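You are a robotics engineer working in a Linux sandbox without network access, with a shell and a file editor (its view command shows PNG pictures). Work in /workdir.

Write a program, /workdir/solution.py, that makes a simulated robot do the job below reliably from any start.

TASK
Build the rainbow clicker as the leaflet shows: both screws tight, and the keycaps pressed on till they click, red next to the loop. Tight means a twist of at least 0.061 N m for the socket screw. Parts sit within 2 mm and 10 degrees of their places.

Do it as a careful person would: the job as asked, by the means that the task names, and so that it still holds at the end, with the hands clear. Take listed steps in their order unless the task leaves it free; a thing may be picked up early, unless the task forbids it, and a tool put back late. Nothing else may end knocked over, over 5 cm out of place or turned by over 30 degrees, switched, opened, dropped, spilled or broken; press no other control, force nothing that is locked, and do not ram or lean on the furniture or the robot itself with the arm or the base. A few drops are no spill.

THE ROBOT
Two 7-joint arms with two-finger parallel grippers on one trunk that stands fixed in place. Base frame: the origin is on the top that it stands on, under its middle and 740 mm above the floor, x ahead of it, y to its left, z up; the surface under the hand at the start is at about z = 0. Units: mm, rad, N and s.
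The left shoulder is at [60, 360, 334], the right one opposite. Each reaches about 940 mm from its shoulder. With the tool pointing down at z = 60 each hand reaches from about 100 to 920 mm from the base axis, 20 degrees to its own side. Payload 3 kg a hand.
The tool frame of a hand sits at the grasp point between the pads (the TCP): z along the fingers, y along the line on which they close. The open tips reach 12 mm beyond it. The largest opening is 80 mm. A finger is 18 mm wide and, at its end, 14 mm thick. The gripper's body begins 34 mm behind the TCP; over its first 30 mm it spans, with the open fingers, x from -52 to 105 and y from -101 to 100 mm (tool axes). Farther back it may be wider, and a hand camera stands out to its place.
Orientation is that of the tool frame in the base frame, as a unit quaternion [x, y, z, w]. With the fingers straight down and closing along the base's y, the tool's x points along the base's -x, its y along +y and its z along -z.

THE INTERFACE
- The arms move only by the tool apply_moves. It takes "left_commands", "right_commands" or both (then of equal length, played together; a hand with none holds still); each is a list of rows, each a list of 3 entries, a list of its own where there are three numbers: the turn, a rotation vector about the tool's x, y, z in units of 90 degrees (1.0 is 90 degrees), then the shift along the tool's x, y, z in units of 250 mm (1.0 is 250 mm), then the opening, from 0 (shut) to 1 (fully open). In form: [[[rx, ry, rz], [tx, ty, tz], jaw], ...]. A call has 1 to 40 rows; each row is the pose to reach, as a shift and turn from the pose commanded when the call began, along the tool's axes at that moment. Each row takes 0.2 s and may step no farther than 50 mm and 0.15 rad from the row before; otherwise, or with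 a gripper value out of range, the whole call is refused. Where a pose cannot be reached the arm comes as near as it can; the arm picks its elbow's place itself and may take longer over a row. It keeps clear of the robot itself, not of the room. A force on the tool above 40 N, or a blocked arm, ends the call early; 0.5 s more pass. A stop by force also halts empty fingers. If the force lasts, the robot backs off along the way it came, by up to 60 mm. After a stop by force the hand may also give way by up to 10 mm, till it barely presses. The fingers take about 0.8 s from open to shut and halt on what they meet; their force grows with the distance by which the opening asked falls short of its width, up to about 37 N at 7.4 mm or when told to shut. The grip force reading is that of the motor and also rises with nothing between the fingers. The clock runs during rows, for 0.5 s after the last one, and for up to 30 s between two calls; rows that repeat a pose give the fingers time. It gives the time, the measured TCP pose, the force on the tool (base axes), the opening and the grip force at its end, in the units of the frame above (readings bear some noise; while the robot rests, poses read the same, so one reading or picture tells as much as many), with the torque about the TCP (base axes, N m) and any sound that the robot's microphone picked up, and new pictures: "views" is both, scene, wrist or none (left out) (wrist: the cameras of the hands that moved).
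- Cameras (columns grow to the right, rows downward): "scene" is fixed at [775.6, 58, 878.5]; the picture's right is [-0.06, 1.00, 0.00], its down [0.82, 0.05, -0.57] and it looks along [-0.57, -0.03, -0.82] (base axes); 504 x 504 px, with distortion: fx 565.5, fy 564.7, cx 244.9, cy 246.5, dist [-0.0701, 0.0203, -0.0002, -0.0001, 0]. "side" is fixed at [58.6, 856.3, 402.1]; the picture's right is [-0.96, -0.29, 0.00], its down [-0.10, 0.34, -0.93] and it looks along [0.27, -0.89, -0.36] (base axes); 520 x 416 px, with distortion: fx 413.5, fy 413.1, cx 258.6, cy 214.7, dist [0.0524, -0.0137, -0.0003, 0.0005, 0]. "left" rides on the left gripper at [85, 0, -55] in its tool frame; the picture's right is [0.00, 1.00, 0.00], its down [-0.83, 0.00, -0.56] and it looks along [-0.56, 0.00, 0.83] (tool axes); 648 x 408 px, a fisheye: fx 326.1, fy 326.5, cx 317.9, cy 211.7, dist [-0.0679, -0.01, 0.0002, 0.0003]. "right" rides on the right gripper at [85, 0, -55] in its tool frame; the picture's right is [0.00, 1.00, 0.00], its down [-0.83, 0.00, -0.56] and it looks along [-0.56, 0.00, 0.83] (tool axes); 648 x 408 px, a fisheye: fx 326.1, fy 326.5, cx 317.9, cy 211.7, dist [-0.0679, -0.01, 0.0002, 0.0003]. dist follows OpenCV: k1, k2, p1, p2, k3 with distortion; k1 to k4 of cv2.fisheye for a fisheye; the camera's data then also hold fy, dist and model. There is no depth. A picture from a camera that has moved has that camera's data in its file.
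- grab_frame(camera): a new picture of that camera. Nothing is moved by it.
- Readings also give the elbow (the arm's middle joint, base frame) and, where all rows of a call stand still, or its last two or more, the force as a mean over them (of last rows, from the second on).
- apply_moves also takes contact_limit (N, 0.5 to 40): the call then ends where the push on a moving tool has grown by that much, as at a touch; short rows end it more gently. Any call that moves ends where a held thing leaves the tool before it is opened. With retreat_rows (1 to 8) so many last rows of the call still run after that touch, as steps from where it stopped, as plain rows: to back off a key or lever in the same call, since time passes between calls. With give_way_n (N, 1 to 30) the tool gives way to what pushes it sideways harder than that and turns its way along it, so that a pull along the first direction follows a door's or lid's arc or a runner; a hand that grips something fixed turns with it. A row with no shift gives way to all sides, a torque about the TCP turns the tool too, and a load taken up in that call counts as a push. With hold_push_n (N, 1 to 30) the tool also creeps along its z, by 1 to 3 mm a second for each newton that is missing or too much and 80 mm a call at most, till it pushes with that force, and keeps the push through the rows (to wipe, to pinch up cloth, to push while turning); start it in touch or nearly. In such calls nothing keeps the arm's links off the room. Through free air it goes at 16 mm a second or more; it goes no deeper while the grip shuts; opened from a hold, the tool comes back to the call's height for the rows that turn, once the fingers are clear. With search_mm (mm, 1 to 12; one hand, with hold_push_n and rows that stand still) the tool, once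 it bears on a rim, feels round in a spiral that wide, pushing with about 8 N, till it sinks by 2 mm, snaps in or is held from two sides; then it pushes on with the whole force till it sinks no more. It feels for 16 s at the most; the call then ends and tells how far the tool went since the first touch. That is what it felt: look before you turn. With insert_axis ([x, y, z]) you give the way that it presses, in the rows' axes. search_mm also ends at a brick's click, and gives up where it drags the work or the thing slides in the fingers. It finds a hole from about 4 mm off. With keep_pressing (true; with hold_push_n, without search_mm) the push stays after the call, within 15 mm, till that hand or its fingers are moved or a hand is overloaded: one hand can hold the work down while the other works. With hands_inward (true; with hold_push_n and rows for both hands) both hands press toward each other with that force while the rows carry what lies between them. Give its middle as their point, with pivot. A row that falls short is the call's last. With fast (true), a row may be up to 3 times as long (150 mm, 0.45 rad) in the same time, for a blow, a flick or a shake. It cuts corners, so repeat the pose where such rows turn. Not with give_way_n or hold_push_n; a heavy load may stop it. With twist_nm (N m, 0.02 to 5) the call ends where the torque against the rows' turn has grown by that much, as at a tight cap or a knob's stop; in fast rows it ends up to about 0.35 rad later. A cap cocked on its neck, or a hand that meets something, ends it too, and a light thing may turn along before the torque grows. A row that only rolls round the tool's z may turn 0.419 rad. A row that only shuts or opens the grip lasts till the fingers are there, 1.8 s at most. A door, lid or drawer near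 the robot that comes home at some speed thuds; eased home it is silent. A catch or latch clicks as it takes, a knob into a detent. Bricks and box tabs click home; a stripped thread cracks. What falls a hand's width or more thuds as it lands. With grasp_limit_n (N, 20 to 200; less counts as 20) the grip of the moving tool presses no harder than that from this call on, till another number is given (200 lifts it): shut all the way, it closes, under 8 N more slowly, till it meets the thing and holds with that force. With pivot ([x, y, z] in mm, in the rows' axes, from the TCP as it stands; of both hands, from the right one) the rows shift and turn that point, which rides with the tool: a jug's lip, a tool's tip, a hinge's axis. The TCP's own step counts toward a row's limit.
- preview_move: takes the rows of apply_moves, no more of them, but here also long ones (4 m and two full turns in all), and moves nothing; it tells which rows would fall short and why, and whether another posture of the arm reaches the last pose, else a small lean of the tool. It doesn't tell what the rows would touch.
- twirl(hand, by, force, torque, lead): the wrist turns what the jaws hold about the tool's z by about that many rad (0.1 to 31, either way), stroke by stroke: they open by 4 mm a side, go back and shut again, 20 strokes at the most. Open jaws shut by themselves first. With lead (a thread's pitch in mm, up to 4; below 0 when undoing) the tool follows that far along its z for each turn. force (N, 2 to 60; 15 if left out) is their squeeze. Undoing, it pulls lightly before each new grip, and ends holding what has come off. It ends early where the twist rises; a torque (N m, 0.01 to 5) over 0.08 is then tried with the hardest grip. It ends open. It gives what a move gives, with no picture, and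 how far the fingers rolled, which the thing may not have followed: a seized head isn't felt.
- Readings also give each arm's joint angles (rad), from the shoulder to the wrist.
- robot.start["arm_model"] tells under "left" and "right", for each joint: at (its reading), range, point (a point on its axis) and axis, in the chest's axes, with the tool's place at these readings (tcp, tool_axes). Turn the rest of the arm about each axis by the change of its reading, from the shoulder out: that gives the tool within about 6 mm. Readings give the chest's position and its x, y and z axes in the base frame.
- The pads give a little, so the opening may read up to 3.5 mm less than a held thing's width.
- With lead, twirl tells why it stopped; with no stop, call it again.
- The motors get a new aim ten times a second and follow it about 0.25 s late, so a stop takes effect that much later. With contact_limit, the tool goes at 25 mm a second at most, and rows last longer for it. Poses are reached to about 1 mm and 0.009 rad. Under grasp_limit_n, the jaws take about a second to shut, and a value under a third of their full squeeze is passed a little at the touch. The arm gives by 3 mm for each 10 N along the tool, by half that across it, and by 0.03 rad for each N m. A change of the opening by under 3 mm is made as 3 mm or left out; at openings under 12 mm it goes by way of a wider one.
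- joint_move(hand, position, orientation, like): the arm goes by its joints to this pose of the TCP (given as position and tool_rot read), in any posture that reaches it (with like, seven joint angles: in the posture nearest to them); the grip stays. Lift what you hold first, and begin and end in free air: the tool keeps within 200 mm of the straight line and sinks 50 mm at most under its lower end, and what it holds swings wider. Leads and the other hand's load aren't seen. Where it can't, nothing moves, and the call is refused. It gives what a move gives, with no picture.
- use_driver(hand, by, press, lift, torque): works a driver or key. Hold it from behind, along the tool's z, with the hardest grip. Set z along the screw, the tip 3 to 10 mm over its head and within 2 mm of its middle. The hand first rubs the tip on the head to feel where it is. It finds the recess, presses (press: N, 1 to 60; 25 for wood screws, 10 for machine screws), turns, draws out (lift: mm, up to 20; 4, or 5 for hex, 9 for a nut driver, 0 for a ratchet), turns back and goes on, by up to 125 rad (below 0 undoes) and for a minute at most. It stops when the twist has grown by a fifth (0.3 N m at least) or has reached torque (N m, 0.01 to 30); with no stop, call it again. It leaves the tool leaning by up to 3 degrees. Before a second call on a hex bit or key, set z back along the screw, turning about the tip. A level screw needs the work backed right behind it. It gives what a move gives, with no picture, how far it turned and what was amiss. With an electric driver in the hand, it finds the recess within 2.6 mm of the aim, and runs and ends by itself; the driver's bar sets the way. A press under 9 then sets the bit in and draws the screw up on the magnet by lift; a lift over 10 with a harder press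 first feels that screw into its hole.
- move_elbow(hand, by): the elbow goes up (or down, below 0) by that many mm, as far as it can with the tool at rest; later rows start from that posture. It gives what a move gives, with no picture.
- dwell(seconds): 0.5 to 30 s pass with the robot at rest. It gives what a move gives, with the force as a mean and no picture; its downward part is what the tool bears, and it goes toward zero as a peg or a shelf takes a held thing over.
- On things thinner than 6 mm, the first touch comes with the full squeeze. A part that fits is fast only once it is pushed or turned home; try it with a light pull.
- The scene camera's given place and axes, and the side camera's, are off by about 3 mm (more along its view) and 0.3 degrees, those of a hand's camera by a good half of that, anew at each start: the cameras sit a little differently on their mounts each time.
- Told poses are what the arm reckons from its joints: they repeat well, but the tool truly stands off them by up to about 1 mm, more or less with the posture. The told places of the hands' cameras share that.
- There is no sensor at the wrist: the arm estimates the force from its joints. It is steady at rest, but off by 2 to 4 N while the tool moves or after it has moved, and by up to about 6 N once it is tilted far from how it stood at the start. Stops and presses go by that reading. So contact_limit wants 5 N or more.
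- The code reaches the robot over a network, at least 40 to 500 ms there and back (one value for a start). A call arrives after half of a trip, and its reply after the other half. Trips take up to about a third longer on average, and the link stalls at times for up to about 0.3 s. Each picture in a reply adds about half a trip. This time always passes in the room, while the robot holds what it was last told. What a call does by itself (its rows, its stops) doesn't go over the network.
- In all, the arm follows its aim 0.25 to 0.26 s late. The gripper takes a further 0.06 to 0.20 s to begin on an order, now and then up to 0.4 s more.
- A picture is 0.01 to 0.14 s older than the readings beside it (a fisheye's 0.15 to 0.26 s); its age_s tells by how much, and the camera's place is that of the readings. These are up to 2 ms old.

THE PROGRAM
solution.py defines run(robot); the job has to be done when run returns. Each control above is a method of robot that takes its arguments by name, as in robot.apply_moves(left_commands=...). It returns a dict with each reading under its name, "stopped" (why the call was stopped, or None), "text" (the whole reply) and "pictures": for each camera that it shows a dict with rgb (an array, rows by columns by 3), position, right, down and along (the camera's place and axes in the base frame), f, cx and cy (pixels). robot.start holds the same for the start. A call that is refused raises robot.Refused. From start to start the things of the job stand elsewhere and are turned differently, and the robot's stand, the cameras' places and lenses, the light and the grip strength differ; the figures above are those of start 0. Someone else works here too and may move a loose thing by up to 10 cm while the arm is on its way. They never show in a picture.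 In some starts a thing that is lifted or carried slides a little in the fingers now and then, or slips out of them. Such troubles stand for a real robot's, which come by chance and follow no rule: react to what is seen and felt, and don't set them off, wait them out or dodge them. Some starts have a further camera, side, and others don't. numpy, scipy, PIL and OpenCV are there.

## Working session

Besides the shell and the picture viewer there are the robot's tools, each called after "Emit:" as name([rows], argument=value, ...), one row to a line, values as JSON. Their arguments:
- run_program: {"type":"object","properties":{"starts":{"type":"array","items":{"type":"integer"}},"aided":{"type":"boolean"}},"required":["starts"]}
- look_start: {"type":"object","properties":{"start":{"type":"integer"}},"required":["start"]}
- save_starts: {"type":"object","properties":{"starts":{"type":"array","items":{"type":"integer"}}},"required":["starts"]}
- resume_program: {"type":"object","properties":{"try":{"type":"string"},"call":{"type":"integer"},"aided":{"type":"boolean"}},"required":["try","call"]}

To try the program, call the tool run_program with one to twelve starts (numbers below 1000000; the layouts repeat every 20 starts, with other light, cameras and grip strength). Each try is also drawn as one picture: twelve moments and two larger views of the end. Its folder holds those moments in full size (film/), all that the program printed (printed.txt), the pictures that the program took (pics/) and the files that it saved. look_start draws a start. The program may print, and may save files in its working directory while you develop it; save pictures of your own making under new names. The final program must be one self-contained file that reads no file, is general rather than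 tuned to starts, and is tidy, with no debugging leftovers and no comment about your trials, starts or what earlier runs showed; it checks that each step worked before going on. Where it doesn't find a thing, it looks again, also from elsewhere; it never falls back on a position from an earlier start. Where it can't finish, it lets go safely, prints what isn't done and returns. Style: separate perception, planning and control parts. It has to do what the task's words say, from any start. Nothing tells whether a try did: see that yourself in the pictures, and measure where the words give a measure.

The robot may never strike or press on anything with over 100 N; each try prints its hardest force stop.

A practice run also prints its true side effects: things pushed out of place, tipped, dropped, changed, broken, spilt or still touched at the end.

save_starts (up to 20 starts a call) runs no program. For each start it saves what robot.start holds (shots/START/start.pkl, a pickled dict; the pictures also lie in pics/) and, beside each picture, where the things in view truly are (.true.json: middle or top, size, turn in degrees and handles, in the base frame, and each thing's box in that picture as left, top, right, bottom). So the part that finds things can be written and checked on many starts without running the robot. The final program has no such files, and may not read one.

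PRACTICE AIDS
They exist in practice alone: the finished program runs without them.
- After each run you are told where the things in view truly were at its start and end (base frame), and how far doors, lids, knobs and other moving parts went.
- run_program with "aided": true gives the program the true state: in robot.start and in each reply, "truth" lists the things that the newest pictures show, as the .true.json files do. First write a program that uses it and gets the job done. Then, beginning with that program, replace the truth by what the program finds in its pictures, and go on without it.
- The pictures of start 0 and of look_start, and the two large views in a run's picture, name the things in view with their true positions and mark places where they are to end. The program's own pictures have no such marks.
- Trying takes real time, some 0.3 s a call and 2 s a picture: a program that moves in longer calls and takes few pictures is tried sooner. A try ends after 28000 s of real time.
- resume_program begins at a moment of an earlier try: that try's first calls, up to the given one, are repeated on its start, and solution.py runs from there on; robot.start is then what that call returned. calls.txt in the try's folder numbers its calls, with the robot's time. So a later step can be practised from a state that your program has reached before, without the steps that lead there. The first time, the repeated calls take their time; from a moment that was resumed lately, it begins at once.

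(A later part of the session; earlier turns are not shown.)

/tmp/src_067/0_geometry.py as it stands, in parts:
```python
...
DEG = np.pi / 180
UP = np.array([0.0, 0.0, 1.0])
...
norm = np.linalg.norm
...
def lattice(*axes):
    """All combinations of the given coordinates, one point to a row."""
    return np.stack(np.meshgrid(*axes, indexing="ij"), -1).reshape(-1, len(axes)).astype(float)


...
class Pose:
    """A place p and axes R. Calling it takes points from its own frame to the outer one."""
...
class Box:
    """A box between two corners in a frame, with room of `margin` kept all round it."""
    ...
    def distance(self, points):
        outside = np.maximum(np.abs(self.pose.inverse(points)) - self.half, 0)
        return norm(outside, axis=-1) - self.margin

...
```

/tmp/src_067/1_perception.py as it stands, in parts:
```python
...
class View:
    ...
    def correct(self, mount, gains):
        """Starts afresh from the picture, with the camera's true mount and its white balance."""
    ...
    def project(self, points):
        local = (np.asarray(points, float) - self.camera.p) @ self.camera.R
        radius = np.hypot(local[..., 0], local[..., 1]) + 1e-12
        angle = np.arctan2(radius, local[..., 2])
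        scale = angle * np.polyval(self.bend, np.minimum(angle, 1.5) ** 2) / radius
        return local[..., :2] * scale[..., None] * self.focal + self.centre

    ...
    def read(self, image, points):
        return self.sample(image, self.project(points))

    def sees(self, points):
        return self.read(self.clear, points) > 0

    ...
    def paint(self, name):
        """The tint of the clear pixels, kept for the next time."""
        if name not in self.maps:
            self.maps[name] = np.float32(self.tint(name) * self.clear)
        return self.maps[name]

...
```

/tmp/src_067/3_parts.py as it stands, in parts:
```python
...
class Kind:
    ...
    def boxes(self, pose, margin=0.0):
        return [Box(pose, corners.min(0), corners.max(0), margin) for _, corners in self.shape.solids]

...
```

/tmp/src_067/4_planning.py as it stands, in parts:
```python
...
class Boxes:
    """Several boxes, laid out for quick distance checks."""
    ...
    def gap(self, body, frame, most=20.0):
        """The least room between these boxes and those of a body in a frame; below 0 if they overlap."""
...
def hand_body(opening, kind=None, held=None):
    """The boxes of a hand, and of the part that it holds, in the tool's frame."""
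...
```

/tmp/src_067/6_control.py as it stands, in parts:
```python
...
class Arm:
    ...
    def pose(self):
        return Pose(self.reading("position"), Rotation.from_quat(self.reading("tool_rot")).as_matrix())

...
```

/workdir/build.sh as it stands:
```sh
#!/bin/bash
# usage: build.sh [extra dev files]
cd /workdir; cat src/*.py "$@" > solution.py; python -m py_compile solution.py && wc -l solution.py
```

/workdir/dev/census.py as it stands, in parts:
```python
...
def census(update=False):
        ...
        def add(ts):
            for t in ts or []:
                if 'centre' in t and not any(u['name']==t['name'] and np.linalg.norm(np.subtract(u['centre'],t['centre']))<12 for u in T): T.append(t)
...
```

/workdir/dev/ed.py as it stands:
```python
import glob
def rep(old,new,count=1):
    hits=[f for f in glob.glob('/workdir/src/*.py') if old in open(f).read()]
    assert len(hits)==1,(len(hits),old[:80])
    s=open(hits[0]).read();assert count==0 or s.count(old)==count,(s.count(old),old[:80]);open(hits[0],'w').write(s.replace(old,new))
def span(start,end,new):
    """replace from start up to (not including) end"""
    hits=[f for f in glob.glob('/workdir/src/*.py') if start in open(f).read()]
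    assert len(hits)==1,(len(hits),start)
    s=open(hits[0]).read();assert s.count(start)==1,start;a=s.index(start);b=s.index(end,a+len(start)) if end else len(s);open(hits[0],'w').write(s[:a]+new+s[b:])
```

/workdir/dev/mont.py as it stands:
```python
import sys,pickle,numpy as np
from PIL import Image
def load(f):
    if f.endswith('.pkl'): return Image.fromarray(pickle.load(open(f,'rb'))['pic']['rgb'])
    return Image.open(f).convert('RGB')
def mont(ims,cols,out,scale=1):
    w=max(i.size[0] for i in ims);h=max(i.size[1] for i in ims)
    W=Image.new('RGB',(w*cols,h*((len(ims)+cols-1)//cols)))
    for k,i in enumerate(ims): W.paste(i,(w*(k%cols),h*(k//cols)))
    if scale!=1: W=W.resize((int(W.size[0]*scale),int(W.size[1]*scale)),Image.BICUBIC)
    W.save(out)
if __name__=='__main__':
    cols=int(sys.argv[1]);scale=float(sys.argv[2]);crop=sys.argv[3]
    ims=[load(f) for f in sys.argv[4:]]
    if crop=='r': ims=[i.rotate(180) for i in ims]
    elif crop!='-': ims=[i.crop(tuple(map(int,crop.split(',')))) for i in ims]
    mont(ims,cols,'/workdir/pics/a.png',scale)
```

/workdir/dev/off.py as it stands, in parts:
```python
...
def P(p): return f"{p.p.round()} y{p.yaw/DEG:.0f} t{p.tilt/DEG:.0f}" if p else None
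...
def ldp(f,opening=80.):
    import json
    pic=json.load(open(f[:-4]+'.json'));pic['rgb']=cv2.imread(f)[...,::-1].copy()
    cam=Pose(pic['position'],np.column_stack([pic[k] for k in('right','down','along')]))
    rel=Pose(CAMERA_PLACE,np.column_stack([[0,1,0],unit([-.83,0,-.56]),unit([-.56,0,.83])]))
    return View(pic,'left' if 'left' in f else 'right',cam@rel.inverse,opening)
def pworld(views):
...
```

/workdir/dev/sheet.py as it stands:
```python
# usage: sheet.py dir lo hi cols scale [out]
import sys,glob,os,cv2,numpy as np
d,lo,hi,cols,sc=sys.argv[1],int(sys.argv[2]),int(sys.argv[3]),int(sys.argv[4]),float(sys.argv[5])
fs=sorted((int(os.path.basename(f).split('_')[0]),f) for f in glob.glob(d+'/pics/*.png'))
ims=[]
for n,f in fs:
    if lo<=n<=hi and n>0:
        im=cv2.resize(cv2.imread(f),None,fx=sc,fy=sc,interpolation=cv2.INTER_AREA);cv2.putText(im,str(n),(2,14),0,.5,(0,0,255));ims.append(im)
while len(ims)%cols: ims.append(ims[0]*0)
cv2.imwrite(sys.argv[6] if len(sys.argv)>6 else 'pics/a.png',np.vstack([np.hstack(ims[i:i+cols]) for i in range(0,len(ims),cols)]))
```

View /workdir/pics/a.png

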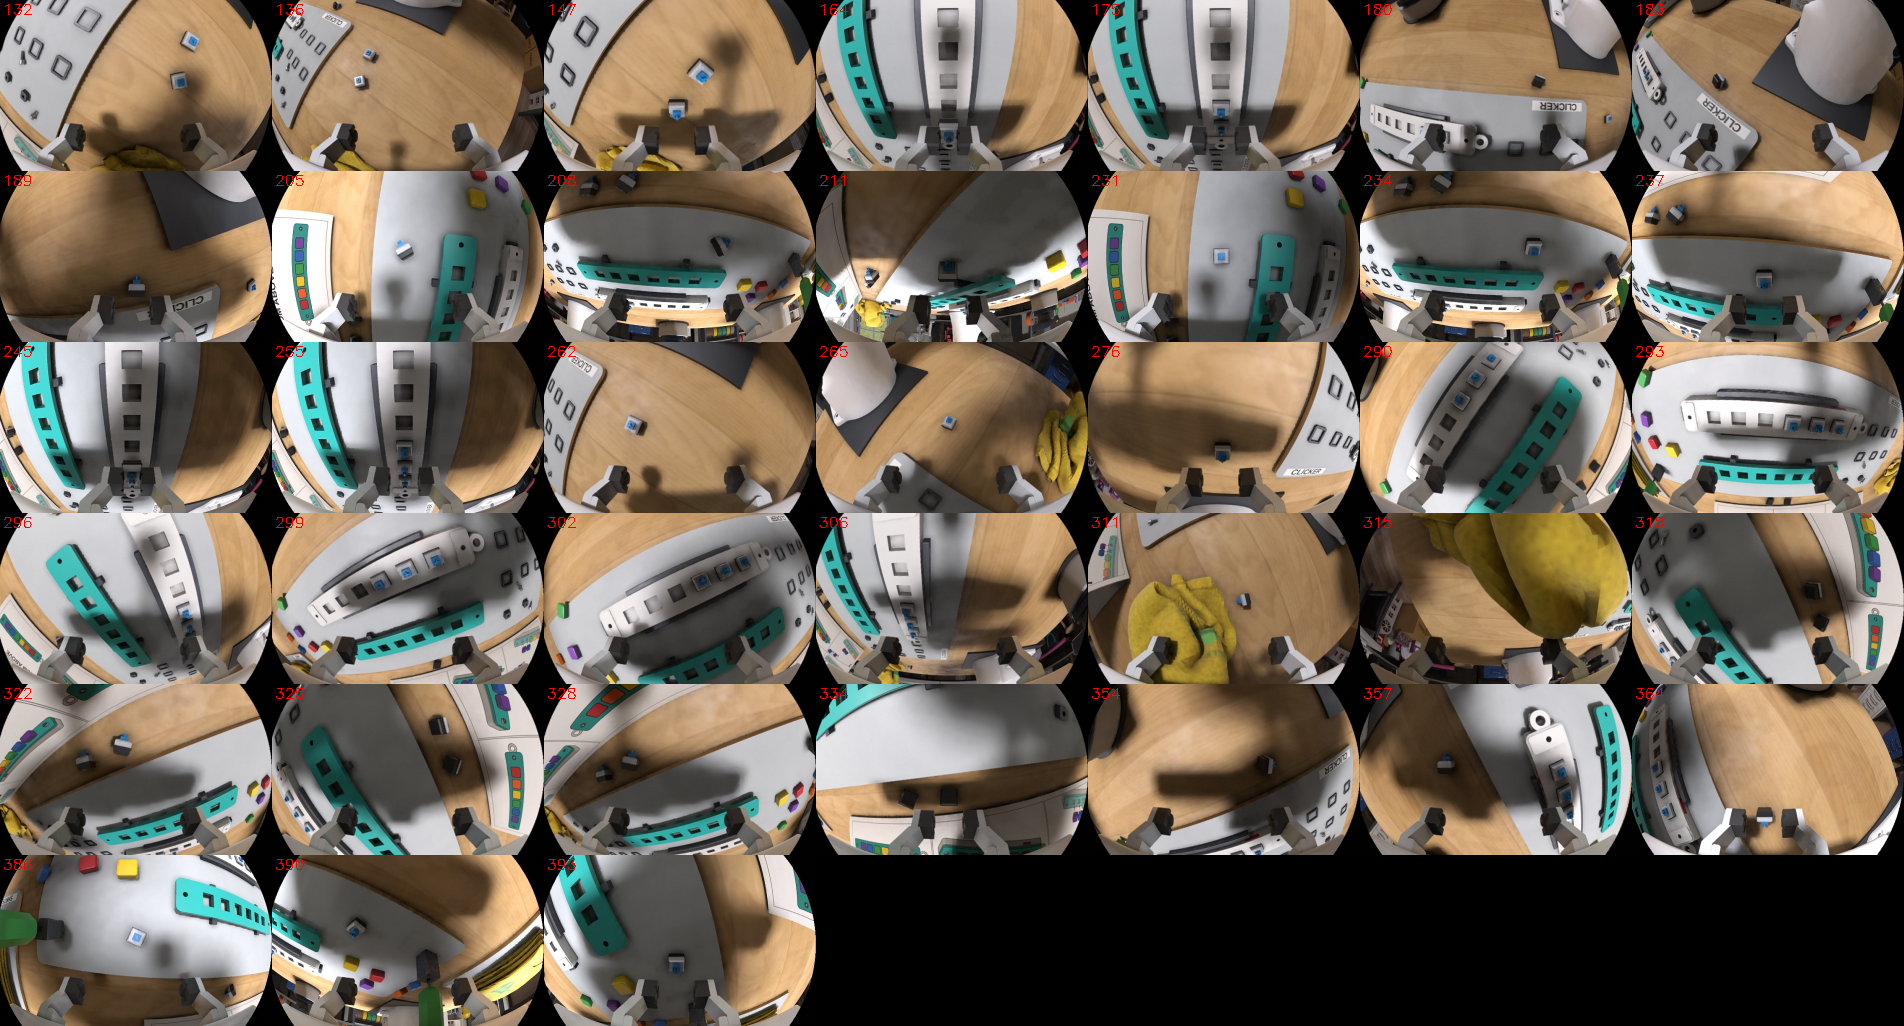

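```bash
cd /workdir && sed -n 95,149p src/2_scene.py; cat > /tmp/c.py <<'E'
exec(open('/workdir/dev/off.py').read())
import os
for s in sys.argv[1:]:
    d=f'runs/067_start{s}'
    fs=sorted((int(os.path.basename(f).split('_')[0]),f) for f in glob.glob(d+'/pics/*.png'));fs=[x for x in fs if x[0]>0]
    views=[ldp(f) for n,f in fs[:8]]
    w,m,G=pworld(views)
    print(s,P(w.kit),[(b.pose.p.round(),round(b.pose.yaw/DEG),b.half.round()) for b in w.cloths])
    if s=='347':
        for n,f in fs:
            if n in(311,315): v=ldp(f);print(n,P(v.tool),v.camera.p.round(),Boxes(w.cloths).gap(hand_body(80),v.tool))
E
python /tmp/c.py 347 346 348 349 345
```

```text
    """The gains that make the mat grey in these views."""
    points = kit(lattice(np.arange(-250, 251, 20), [-40, 35, 50, 160], [0]))
    colours = np.vstack([view.read(view.rgb, points)[view.sees(points)] for view in views])
    colours = colours[colours.max(1) <= max(245, np.percentile(colours.max(1), 20))] + 1
    return np.float32(1 / np.median(colours / colours.mean(1, keepdims=True), 0))


LEAFLET_WIDTH, LEAFLET_HEIGHT, LEAFLET_LEAN = 420.0, 305.0, 30 * DEG


def find_leaflet(views, kit):
    """The frame at the middle of the leaflet's foot, with z up along the sheet."""
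    def border(inset):
        side = LEAFLET_WIDTH / 2 - inset
        return np.vstack([lattice([0], np.linspace(-200, 200, 21), [inset]),
                          lattice([0], [-side, side], np.linspace(10, 130, 7))])

    def contrast(trial):
        axes = np.array([leaning(yaw, LEAFLET_LEAN) for yaw in trial[:, 2]])
        places = np.c_[trial[:, :2], np.full(len(trial), kit.p[2] - MAT_THICKNESS)]
        outer, inner = (consensus(views, "wood", border(s * gap) @ axes.transpose(0, 2, 1) + places[:, None])
                        for s in (-1, 1))
        return ((outer[0] - inner[0]) * (outer[1] > 0) * (inner[1] > 0)).mean(1)

    best = np.r_[kit([0, 270, 0])[:2], 0]
    for gap, counts, steps in ((10, (10, 10, 5), (10, 20, 0.07)), (4, (4, 6, 4), (3, 4, 0.015))):
        trials = best + lattice(*[np.arange(-n, n + 1) * step for n, step in zip(counts, steps)])
        best = trials[contrast(trials).argmax()]
    return Pose([*best[:2], kit.p[2] - MAT_THICKNESS], leaning(best[2], LEAFLET_LEAN))


def find_cloths(views, kit):
    """Boxes round the cloths beside the mat, and round the boards that they lie on."""
    table = kit.p[2] - MAT_THICKNESS
    xs, ys = np.arange(0, 700, 8.0), np.arange(-750, 750, 8.0)
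    ground = lattice(xs, ys, [table])

    def patches(paint, heights, allowed=True):
        votes = [consensus(views, paint, ground + UP * height) for height in heights]
        filled = np.any([(sure > 0.7) & (count >= 2) for sure, count in votes], 0) & allowed
        return cv2.morphologyEx(np.uint8(filled.reshape(len(xs), len(ys)).T), cv2.MORPH_OPEN, np.ones((3, 3)))

    boxes = []
    for contour in cv2.findContours(patches("yellow", (20, 30)), cv2.RETR_EXTERNAL, cv2.CHAIN_APPROX_SIMPLE)[0]:
        if cv2.contourArea(contour) > 40:
            centre, size, angle = cv2.minAreaRect(np.float32(contour * 8 + [xs[0], ys[0]]))
            frame, half = Pose([*centre, table], leaning(angle * DEG)), np.array([*size, 0]) / 2
            boxes.append(Box(frame, -half, half + UP * 58, 3))
            near = (boxes[-1].distance(ground) < 55) & (Box(kit, *MAT).distance(ground) > 16)
            board = frame.inverse(ground[patches("plain", [MAT_THICKNESS], near).T.ravel() > 0])
            if len(board) > 30:
                boxes.append(Box(frame, np.minimum(board.min(0), -half), np.maximum(board.max(0), half) + UP * 5, 4))
    return boxes


347 [248.  33.   4.] y-94 t0 [(array([464., 454.,  25.]), 45, array([105.,  76.,  29.])), (array([ 420., -426.,   25.]), 90, array([ 92., 108.,  29.])), (array([ 416., -418.,   -1.]), 90, array([108., 136.,   2.]))]
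311 [400. 455.  95.] y-120 t150 [377. 415. 186.] 20.0
315 [410. 481. 101.] y-0 t165 [506. 481. 132.] 20.0
346 [196. -15.  -1.] y-97 t0 [(array([430., 399.,  20.]), 42, array([105.,  76.,  29.])), (array([ 352., -486.,   20.]), 90, array([ 96., 112.,  29.])), (array([ 356., -482.,   -7.]), 90, array([124., 132.,   2.]))]
348 [271.  55.   6.] y-93 t0 [(array([481., 468.,  27.]), 59, array([98., 78., 29.])), (array([ 452., -410.,   27.]), 90, array([100., 108.,  29.])), (array([ 436., -398.,    1.]), 90, array([112., 124.,   2.]))]
349 [252.  22.   2.] y-91 t0 [(array([454., 451.,  23.]), 67, array([100.,  77.,  29.])), (array([ 452., -426.,   23.]), 90, array([ 92., 108.,  29.])), (array([ 452., -422.,   -4.]), 90, array([112., 132.,   2.]))]
345 [271.  52.   0.] y-97 t0 [(array([508., 454.,  21.]), 90, array([84., 92., 29.])), (array([ 424., -414.,   21.]), 86, array([ 94., 111.,  29.])), (array([ 420., -408.,   -5.]), 86, array([111., 135.,   2.]))]
```

```bash
cd /workdir && d=runs/067_start347/pics; f=$(ls $d/0*_left.png | sed -n 2p); python dev/mont.py 3 1.0 - $f $d/265_left.png $d/311_left.png $d/315_left.png $(python - <<'E'
import glob,json,os,numpy as np
fs=sorted((int(os.path.basename(f).split('_')[0]),f) for f in glob.glob('/workdir/runs/067_start347/pics/*_left.json'))
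o=[f[:-5]+'.png' for n,f in fs if 400<n<700 and json.load(open(f))['position'][1]>330]
print(*o[:5])
E
); sed -n '276,316p' runs/067_start347/calls.txt | tr '\n' ';'
```

```text
276 484.5 s apply_moves;277 485.5 s apply_moves;278 486.1 s preview_move;279 489.5 s apply_moves;280 490.5 s apply_moves;281 491.9 s preview_move;282 494.0 s apply_moves;283 495.0 s apply_moves;284 495.6 s preview_move;285 497.8 s apply_moves;286 498.8 s apply_moves;287 501.6 s move_elbow;288 511.8 s preview_move;289 515.5 s apply_moves;290 517.5 s apply_moves;291 518.4 s apply_moves;292 519.6 s apply_moves;293 521.9 s apply_moves;294 522.9 s apply_moves;295 523.9 s apply_moves;296 524.8 s apply_moves;297 526.0 s apply_moves;298 527.3 s apply_moves;299 540.4 s preview_move;300 546.5 s apply_moves;301 551.2 s apply_moves;302 553.8 s apply_moves;303 555.1 s apply_moves;304 556.3 s apply_moves;305 557.9 s apply_moves;306 559.2 s apply_moves;307 560.5 s preview_move;308 564.1 s apply_moves;309 566.6 s apply_moves;310 567.6 s apply_moves;311 568.5 s preview_move;312 570.7 s apply_moves;313 571.7 s apply_moves;314 574.1 s preview_move;315 580.7 s apply_moves;316 582.8 s joint_move;
```

View /workdir/pics/a.png

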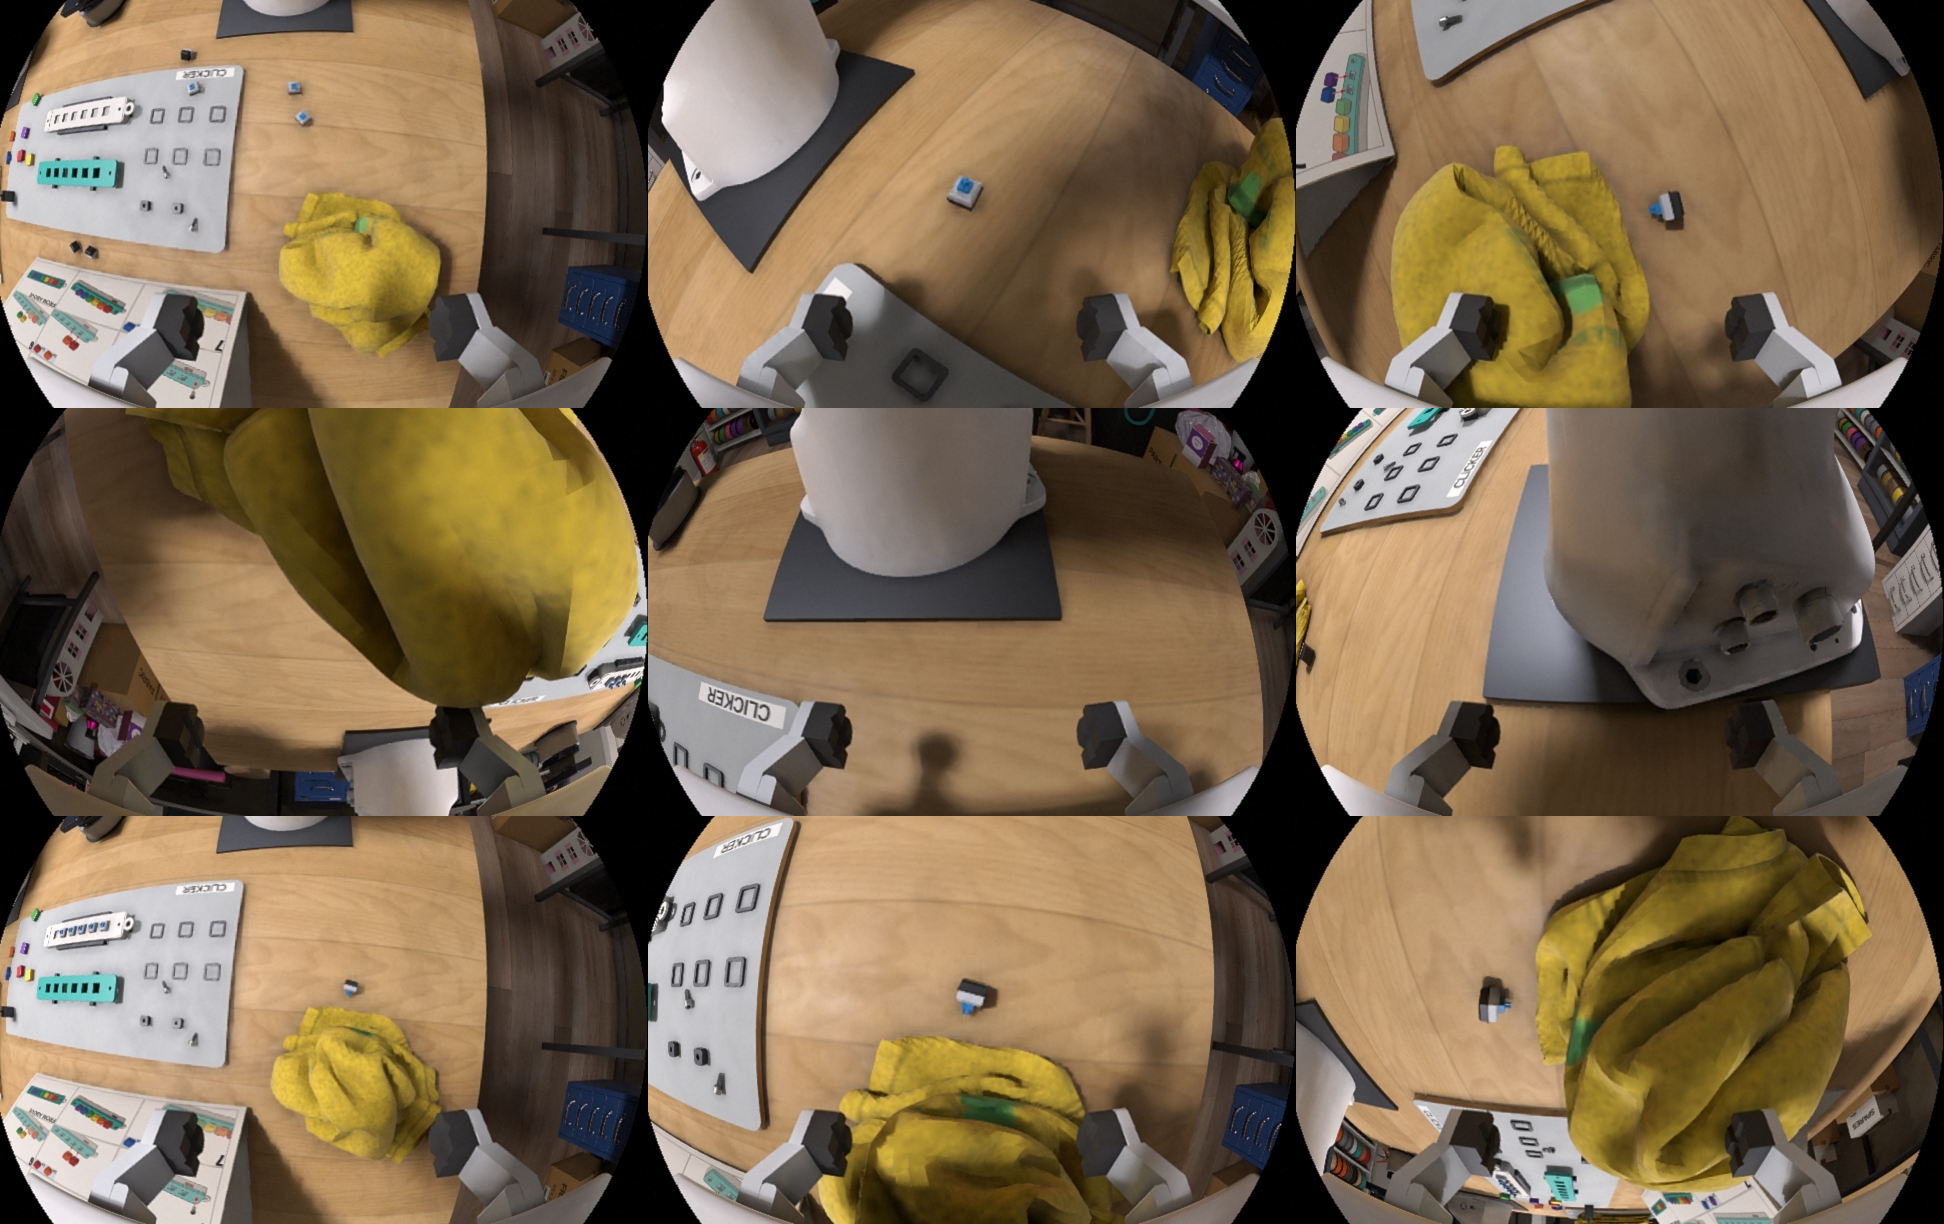

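```bash
cd /workdir && python - <<'E'
import glob,json
seen=0
for f in sorted(glob.glob('shots/*/pics/*.true.json')):
    d=json.load(open(f))
    T=d if isinstance(d,list) else d.get('things',d)
    for t in T:
        if t['name']=='yellow t-shirt' and seen<4: print(f,t);seen+=1
E
cat > /tmp/d.py <<'E'
exec(open('/workdir/dev/off.py').read())
import os
# space carving: the highest place that all views of the undisturbed heap show as yellow
for s,hi in (('347',300),('348',900),('349',900),('344',900),('345',900)):
    d=f'runs/067_start{s}'
    fs=sorted((int(os.path.basename(f).split('_')[0]),f) for f in glob.glob(d+'/pics/*.png'));fs=[x for x in fs if 0<x[0]<hi]
    w,m,G=pworld([ldp(f) for n,f in fs[:8]]);b=max(w.cloths,key=lambda b:b.pose.p[1])
    g=lattice(np.arange(-110,111,5.),np.arange(-110,111,5.),np.arange(20,141,4.))+[*b.pose.p[:2],w.table]
    no=np.zeros(len(g));yes=no.copy()
    for n,f in fs:
        v=ldp(f);v.correct(m[v.hand],G[v.hand]);sees=v.sees(g)
        if sees.mean()<.5: continue
        y=v.read(cv2.dilate(v.paint('yellow'),np.ones((3,3))),g)>.4
        if (y&sees).mean()<.1: continue
        yes+=y&sees;no+=~y&sees
    ok=(yes>=3)&(no<=0.08*yes)
    print(s,'views',yes.max(),'top',g[ok][:,2].max()-w.table,[(h,int((ok&(abs(g[:,2]-w.table-h)<1)).sum())) for h in (40,60,72,80,88,96,104)], (g[ok][g[ok][:,2]>w.table+70].mean(0)-b.pose.p).round())
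E
python /tmp/d.py
```

```text
shots/65/pics/000_left.true.json {'name': 'yellow t-shirt', 'centre': [511.0, 464.0, 30.0], 'corners': [[532.0, 553.0, 19.0], [416.0, 437.0, 3.0], [512.0, 366.0, 9.0], [627.0, 484.0, 3.0]], 'top_z': 109.0, 'own_corners': [[510.0, 398.0, -2.0], [510.0, 447.0, -2.0], [613.0, 486.0, -2.0], [432.0, 418.0, -2.0]], 'lies_open': 0.19, 'neck': [533.0, 540.0, -2.0], 'box': [292, -32, 510, 171]}
shots/65/pics/000_right.true.json {'name': 'yellow t-shirt', 'centre': [511.0, 464.0, 30.0], 'corners': [[532.0, 553.0, 19.0], [416.0, 437.0, 3.0], [512.0, 366.0, 9.0], [627.0, 484.0, 3.0]], 'top_z': 109.0, 'own_corners': [[510.0, 398.0, -2.0], [510.0, 447.0, -2.0], [613.0, 486.0, -2.0], [432.0, 418.0, -2.0]], 'lies_open': 0.19, 'neck': [533.0, 540.0, -2.0], 'box': [555, -27, 642, 127]}
shots/65/pics/000_scene.true.json {'name': 'yellow t-shirt', 'centre': [511.0, 464.0, 30.0], 'corners': [[532.0, 553.0, 19.0], [416.0, 437.0, 3.0], [512.0, 366.0, 9.0], [627.0, 484.0, 3.0]], 'top_z': 109.0, 'own_corners': [[510.0, 398.0, -2.0], [510.0, 447.0, -2.0], [613.0, 486.0, -2.0], [432.0, 418.0, -2.0]], 'lies_open': 0.19, 'neck': [533.0, 540.0, -2.0], 'box': [397, 157, 504, 236]}
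shots/65/pics/000_side.true.json {'name': 'yellow t-shirt', 'centre': [511.0, 464.0, 30.0], 'corners': [[532.0, 553.0, 19.0], [416.0, 437.0, 3.0], [512.0, 366.0, 9.0], [627.0, 484.0, 3.0]], 'top_z': 109.0, 'own_corners': [[510.0, 398.0, -2.0], [510.0, 447.0, -2.0], [613.0, 486.0, -2.0], [432.0, 418.0, -2.0]], 'lies_open': 0.19, 'neck': [533.0, 540.0, -2.0], 'box': [-12, 282, 173, 414]}
  File "/tmp/d.py", line 17, in <module>
    print(s,'views',yes.max(),'top',g[ok][:,2].max()-w.table,[(h,int((ok&(abs(g[:,2]-w.table-h)<1)).sum())) for h in (40,60,72,80,88,96,104)], (g[ok][g[ok][:,2]>w.table+70].mean(0)-b.pose.p).round())
                                    ~~~~~~~~~~~~~~^^
    return umr_maximum(a, axis, None, out, keepdims, initial, where)
ValueError: zero-size array to reduction operation maximum which has no identity
```

```bash
cd /workdir && python - <<'E'
import glob,json,collections
R=collections.defaultdict(set)
for f in sorted(glob.glob('shots/*/pics/*.true.json')):
    d=json.load(open(f))
    for t in (d if isinstance(d,list) else d.get('things',d)):
        if 'shirt' in t['name']: R[t['name']].add((t.get('top_z') or t['centre'][2]+t['size'][2]/2))
for k,v in R.items(): print(k,sorted(v))
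E
cat > /tmp/d.py <<'E'
exec(open('/workdir/dev/off.py').read())
import os
ims=[]
for s in ('348','349','344','345'):
    d=f'runs/067_start{s}'
    fs=sorted((int(os.path.basename(f).split('_')[0]),f) for f in glob.glob(d+'/pics/*.png'));fs=[x for x in fs if 0<x[0]<900]
    w,m,G=pworld([ldp(f) for n,f in fs[:8]]);b=max(w.cloths,key=lambda b:b.pose.p[1]);c=[]
    fr=Pose([*b.pose.p[:2],w.table],b.pose.R);h=b.half*[1,1,0];up=Box(fr,-.65*h,.65*h+UP*112,3)
    for n,f in fs:
        v=ldp(f);px=v.project(b.pose.p+UP*40)
        if v.sees(b.pose.p+UP*40) and norm(v.camera.p-b.pose.p)<480: c.append((v.camera.p[2]/norm(v.camera.p-b.pose.p)+norm(px-[324,204])/600,n,v))
    for _,n,v in sorted(c,key=lambda x:x[0])[:3]:
        im=np.ascontiguousarray(v.picture['rgb'])
        for bx,col in((b,(255,0,0)),(up,(0,0,255))):
            C=lattice(*[(-1,1)]*3)
            for p in C:
                for q in C:
                    if np.abs(p-q).sum()==2: cv2.polylines(im,[np.int32(v.project(bx.pose(np.linspace(p,q,9)*bx.half)))],False,col)
        ims.append(im)
mont(ims,3)
E
python /tmp/d.py
```

```text
folded yellow t-shirt [41.5, 42.5]
yellow t-shirt [107.0, 109.0]
```

View /workdir/pics/a.png

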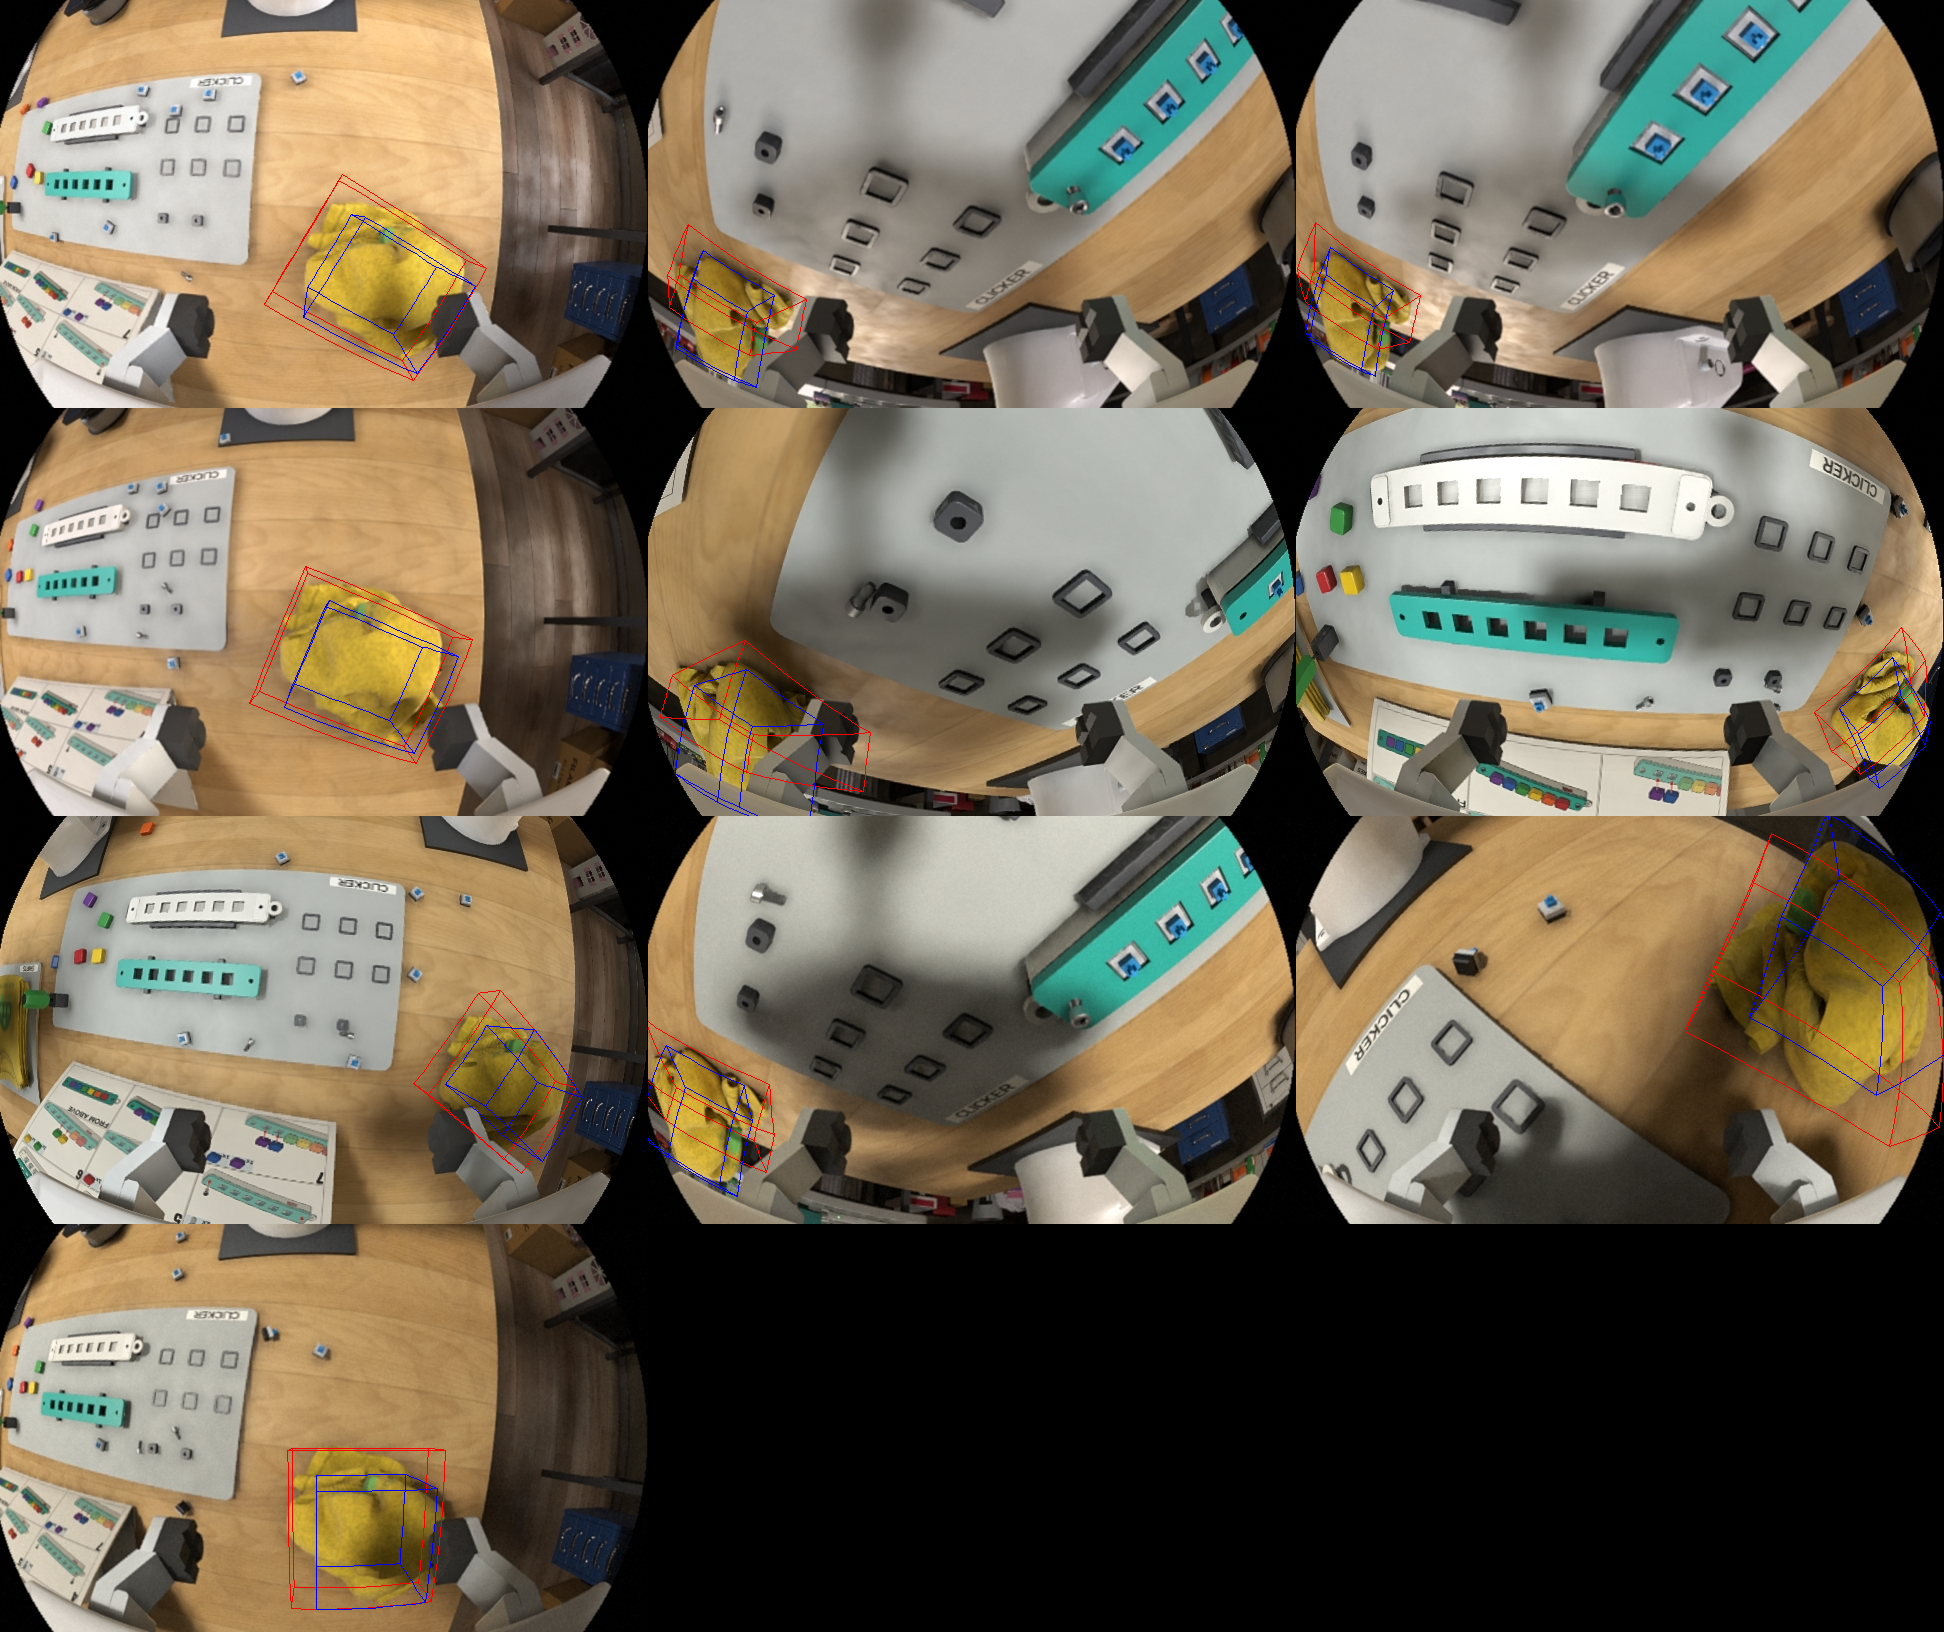

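```bash
cd /workdir && python - <<'E'
import sys;sys.path.insert(0,'dev')
from ed import *
rep('''    """Boxes round the cloths beside the mat, and round the boards that they lie on."""''','''    """Boxes round the cloths beside the mat and their boards. One that is not folded on a board is heaped up high."""''')
rep('''np.maximum(board.max(0), half) + UP * 5, 4))
''','''np.maximum(board.max(0), half) + UP * 5, 4))
            else:
                boxes.append(Box(frame, -0.7 * half, 0.7 * half + UP * 112, 3))
''')
E
./build.sh; awk 'length>120' src/*.py; cat > /tmp/c.py <<'E'
exec(open('/workdir/dev/off.py').read())
import os
ds=sorted(glob.glob('runs/063_start*')+glob.glob('runs/067_start*'))
for d in ds[int(sys.argv[1])::2]:
    fs=sorted((int(os.path.basename(f).split('_')[0]),f) for f in glob.glob(d+'/pics/*.png'));fs=[x for x in fs if x[0]>0]
    views=[ldp(f) for n,f in fs[:8]]
    w,m,G=pworld(views);tall=[b for b in w.cloths if b.half[2]>50]
    s=int(d.split('start')[1])%20
    ps=[np.array(t['centre']) for t in census()[s] if t['name'] in('key switch','socket screw','keycap')]
    print(d,[(*b.pose.p[:2].round().astype(int).tolist(),int(2*b.half[2])) for b in w.cloths],'nearest parts',[sorted(round(float(b.distance(p))) for p in ps)[:2] for b in tall],flush=True)
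E
(python /tmp/c.py 0 > /tmp/b0.txt 2>&1 & python /tmp/c.py 1 > /tmp/b1.txt 2>&1; wait); cat /tmp/b0.txt /tmp/b1.txt
```

```text
3025 solution.py
Traceback (most recent call last):
  File "/tmp/c.py", line 7, in <module>
    w,m,G=pworld(views);tall=[b for b in w.cloths if b.half[2]>50]
          ~~~~~~^^^^^^^
  File "<string>", line 42, in pworld
  File "sol", line 494, in search
  File "sol", line 487, in agreement
  File "sol", line 392, in agreement
AttributeError: 'NoneType' object has no attribute 'p'
runs/063_start301 [(458, 416, 58), (458, 416, 112), (428, -474, 58), (428, -462, 5)] nearest parts [[138, 201]]
runs/063_start307 [(477, 449, 58), (493, 414, 5), (420, -426, 58), (416, -422, 5)] nearest parts []
runs/063_start310 [(413, 478, 58), (413, 478, 112), (478, -395, 58), (466, -393, 5)] nearest parts [[154, 162]]
runs/063_start312 [(393, 594, 58), (393, 594, 112), (428, -290, 58), (428, -290, 5)] nearest parts [[98, 164]]
runs/063_start318 [(330, 341, 58), (330, 341, 112), (451, -542, 58), (453, -533, 5)] nearest parts [[89, 151]]
runs/063_start333 [(431, 247, 58), (431, 247, 112), (452, -642, 58), (452, -630, 5)] nearest parts [[93, 139]]
runs/067_start343 [(424, 351, 58), (424, 351, 112), (530, -522, 58), (528, -509, 5)] nearest parts [[128, 159]]
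runs/067_start345 [(508, 454, 58), (508, 454, 112), (424, -414, 58), (420, -408, 5)] nearest parts [[139, 164]]
runs/067_start347 [(464, 454, 58), (464, 454, 112), (420, -426, 58), (416, -418, 5)] nearest parts [[99, 116]]
runs/067_start349 [(454, 451, 58), (454, 451, 112), (452, -426, 58), (452, -422, 5)] nearest parts [[147, 184]]
runs/067_start351 [(413, 450, 58), (413, 450, 112), (512, -428, 58), (512, -426, 5)] nearest parts [[128, 138]]
runs/067_start353 [(425, 251, 58), (425, 251, 112), (452, -638, 58), (448, -630, 5)] nearest parts [[99, 145]]
```

```bash
cd /workdir && python - <<'E'
import glob,json,os,numpy as np
# number of whole-table surveys per try (camera high up)
for d in sorted(glob.glob('runs/067_start*')):
    fs=sorted((int(os.path.basename(f).split('_')[0]),f) for f in glob.glob(d+'/pics/*.json') if 'true' not in f)
    hi=[n for n,f in fs if n>0 and json.load(open(f))['position'][2]>360]
    print(d,len(fs),hi[8::8])
E
```

```text
runs/067_start342 193 []
runs/067_start343 163 []
runs/067_start344 137 []
runs/067_start345 147 []
runs/067_start346 155 []
runs/067_start347 227 [527]
runs/067_start348 150 []
runs/067_start349 140 []
runs/067_start350 278 [458, 515, 588, 722, 788]
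runs/067_start351 147 []
runs/067_start352 174 [209, 260]
runs/067_start353 225 [199, 250]
```

```bash
cd /workdir && ls -d runs/063*; ls runs/063_start300/pics | grep png | sort -n | head -14 | tr '\n' ' '; python dev/sheet.py runs/067_start350 330 860 12 0.25
```

```text
runs/063_start300
runs/063_start301
runs/063_start305
runs/063_start307
runs/063_start309
runs/063_start310
runs/063_start311
runs/063_start312
runs/063_start314
runs/063_start318
runs/063_start319
runs/063_start333
000_left.png 000_right.png 000_scene.png 000_side.png 005_left.png 007_left.png 010_left.png 012_left.png 016_right.png 018_right.png 021_right.png 023_right.png 028_left.png 031_left.png 
```

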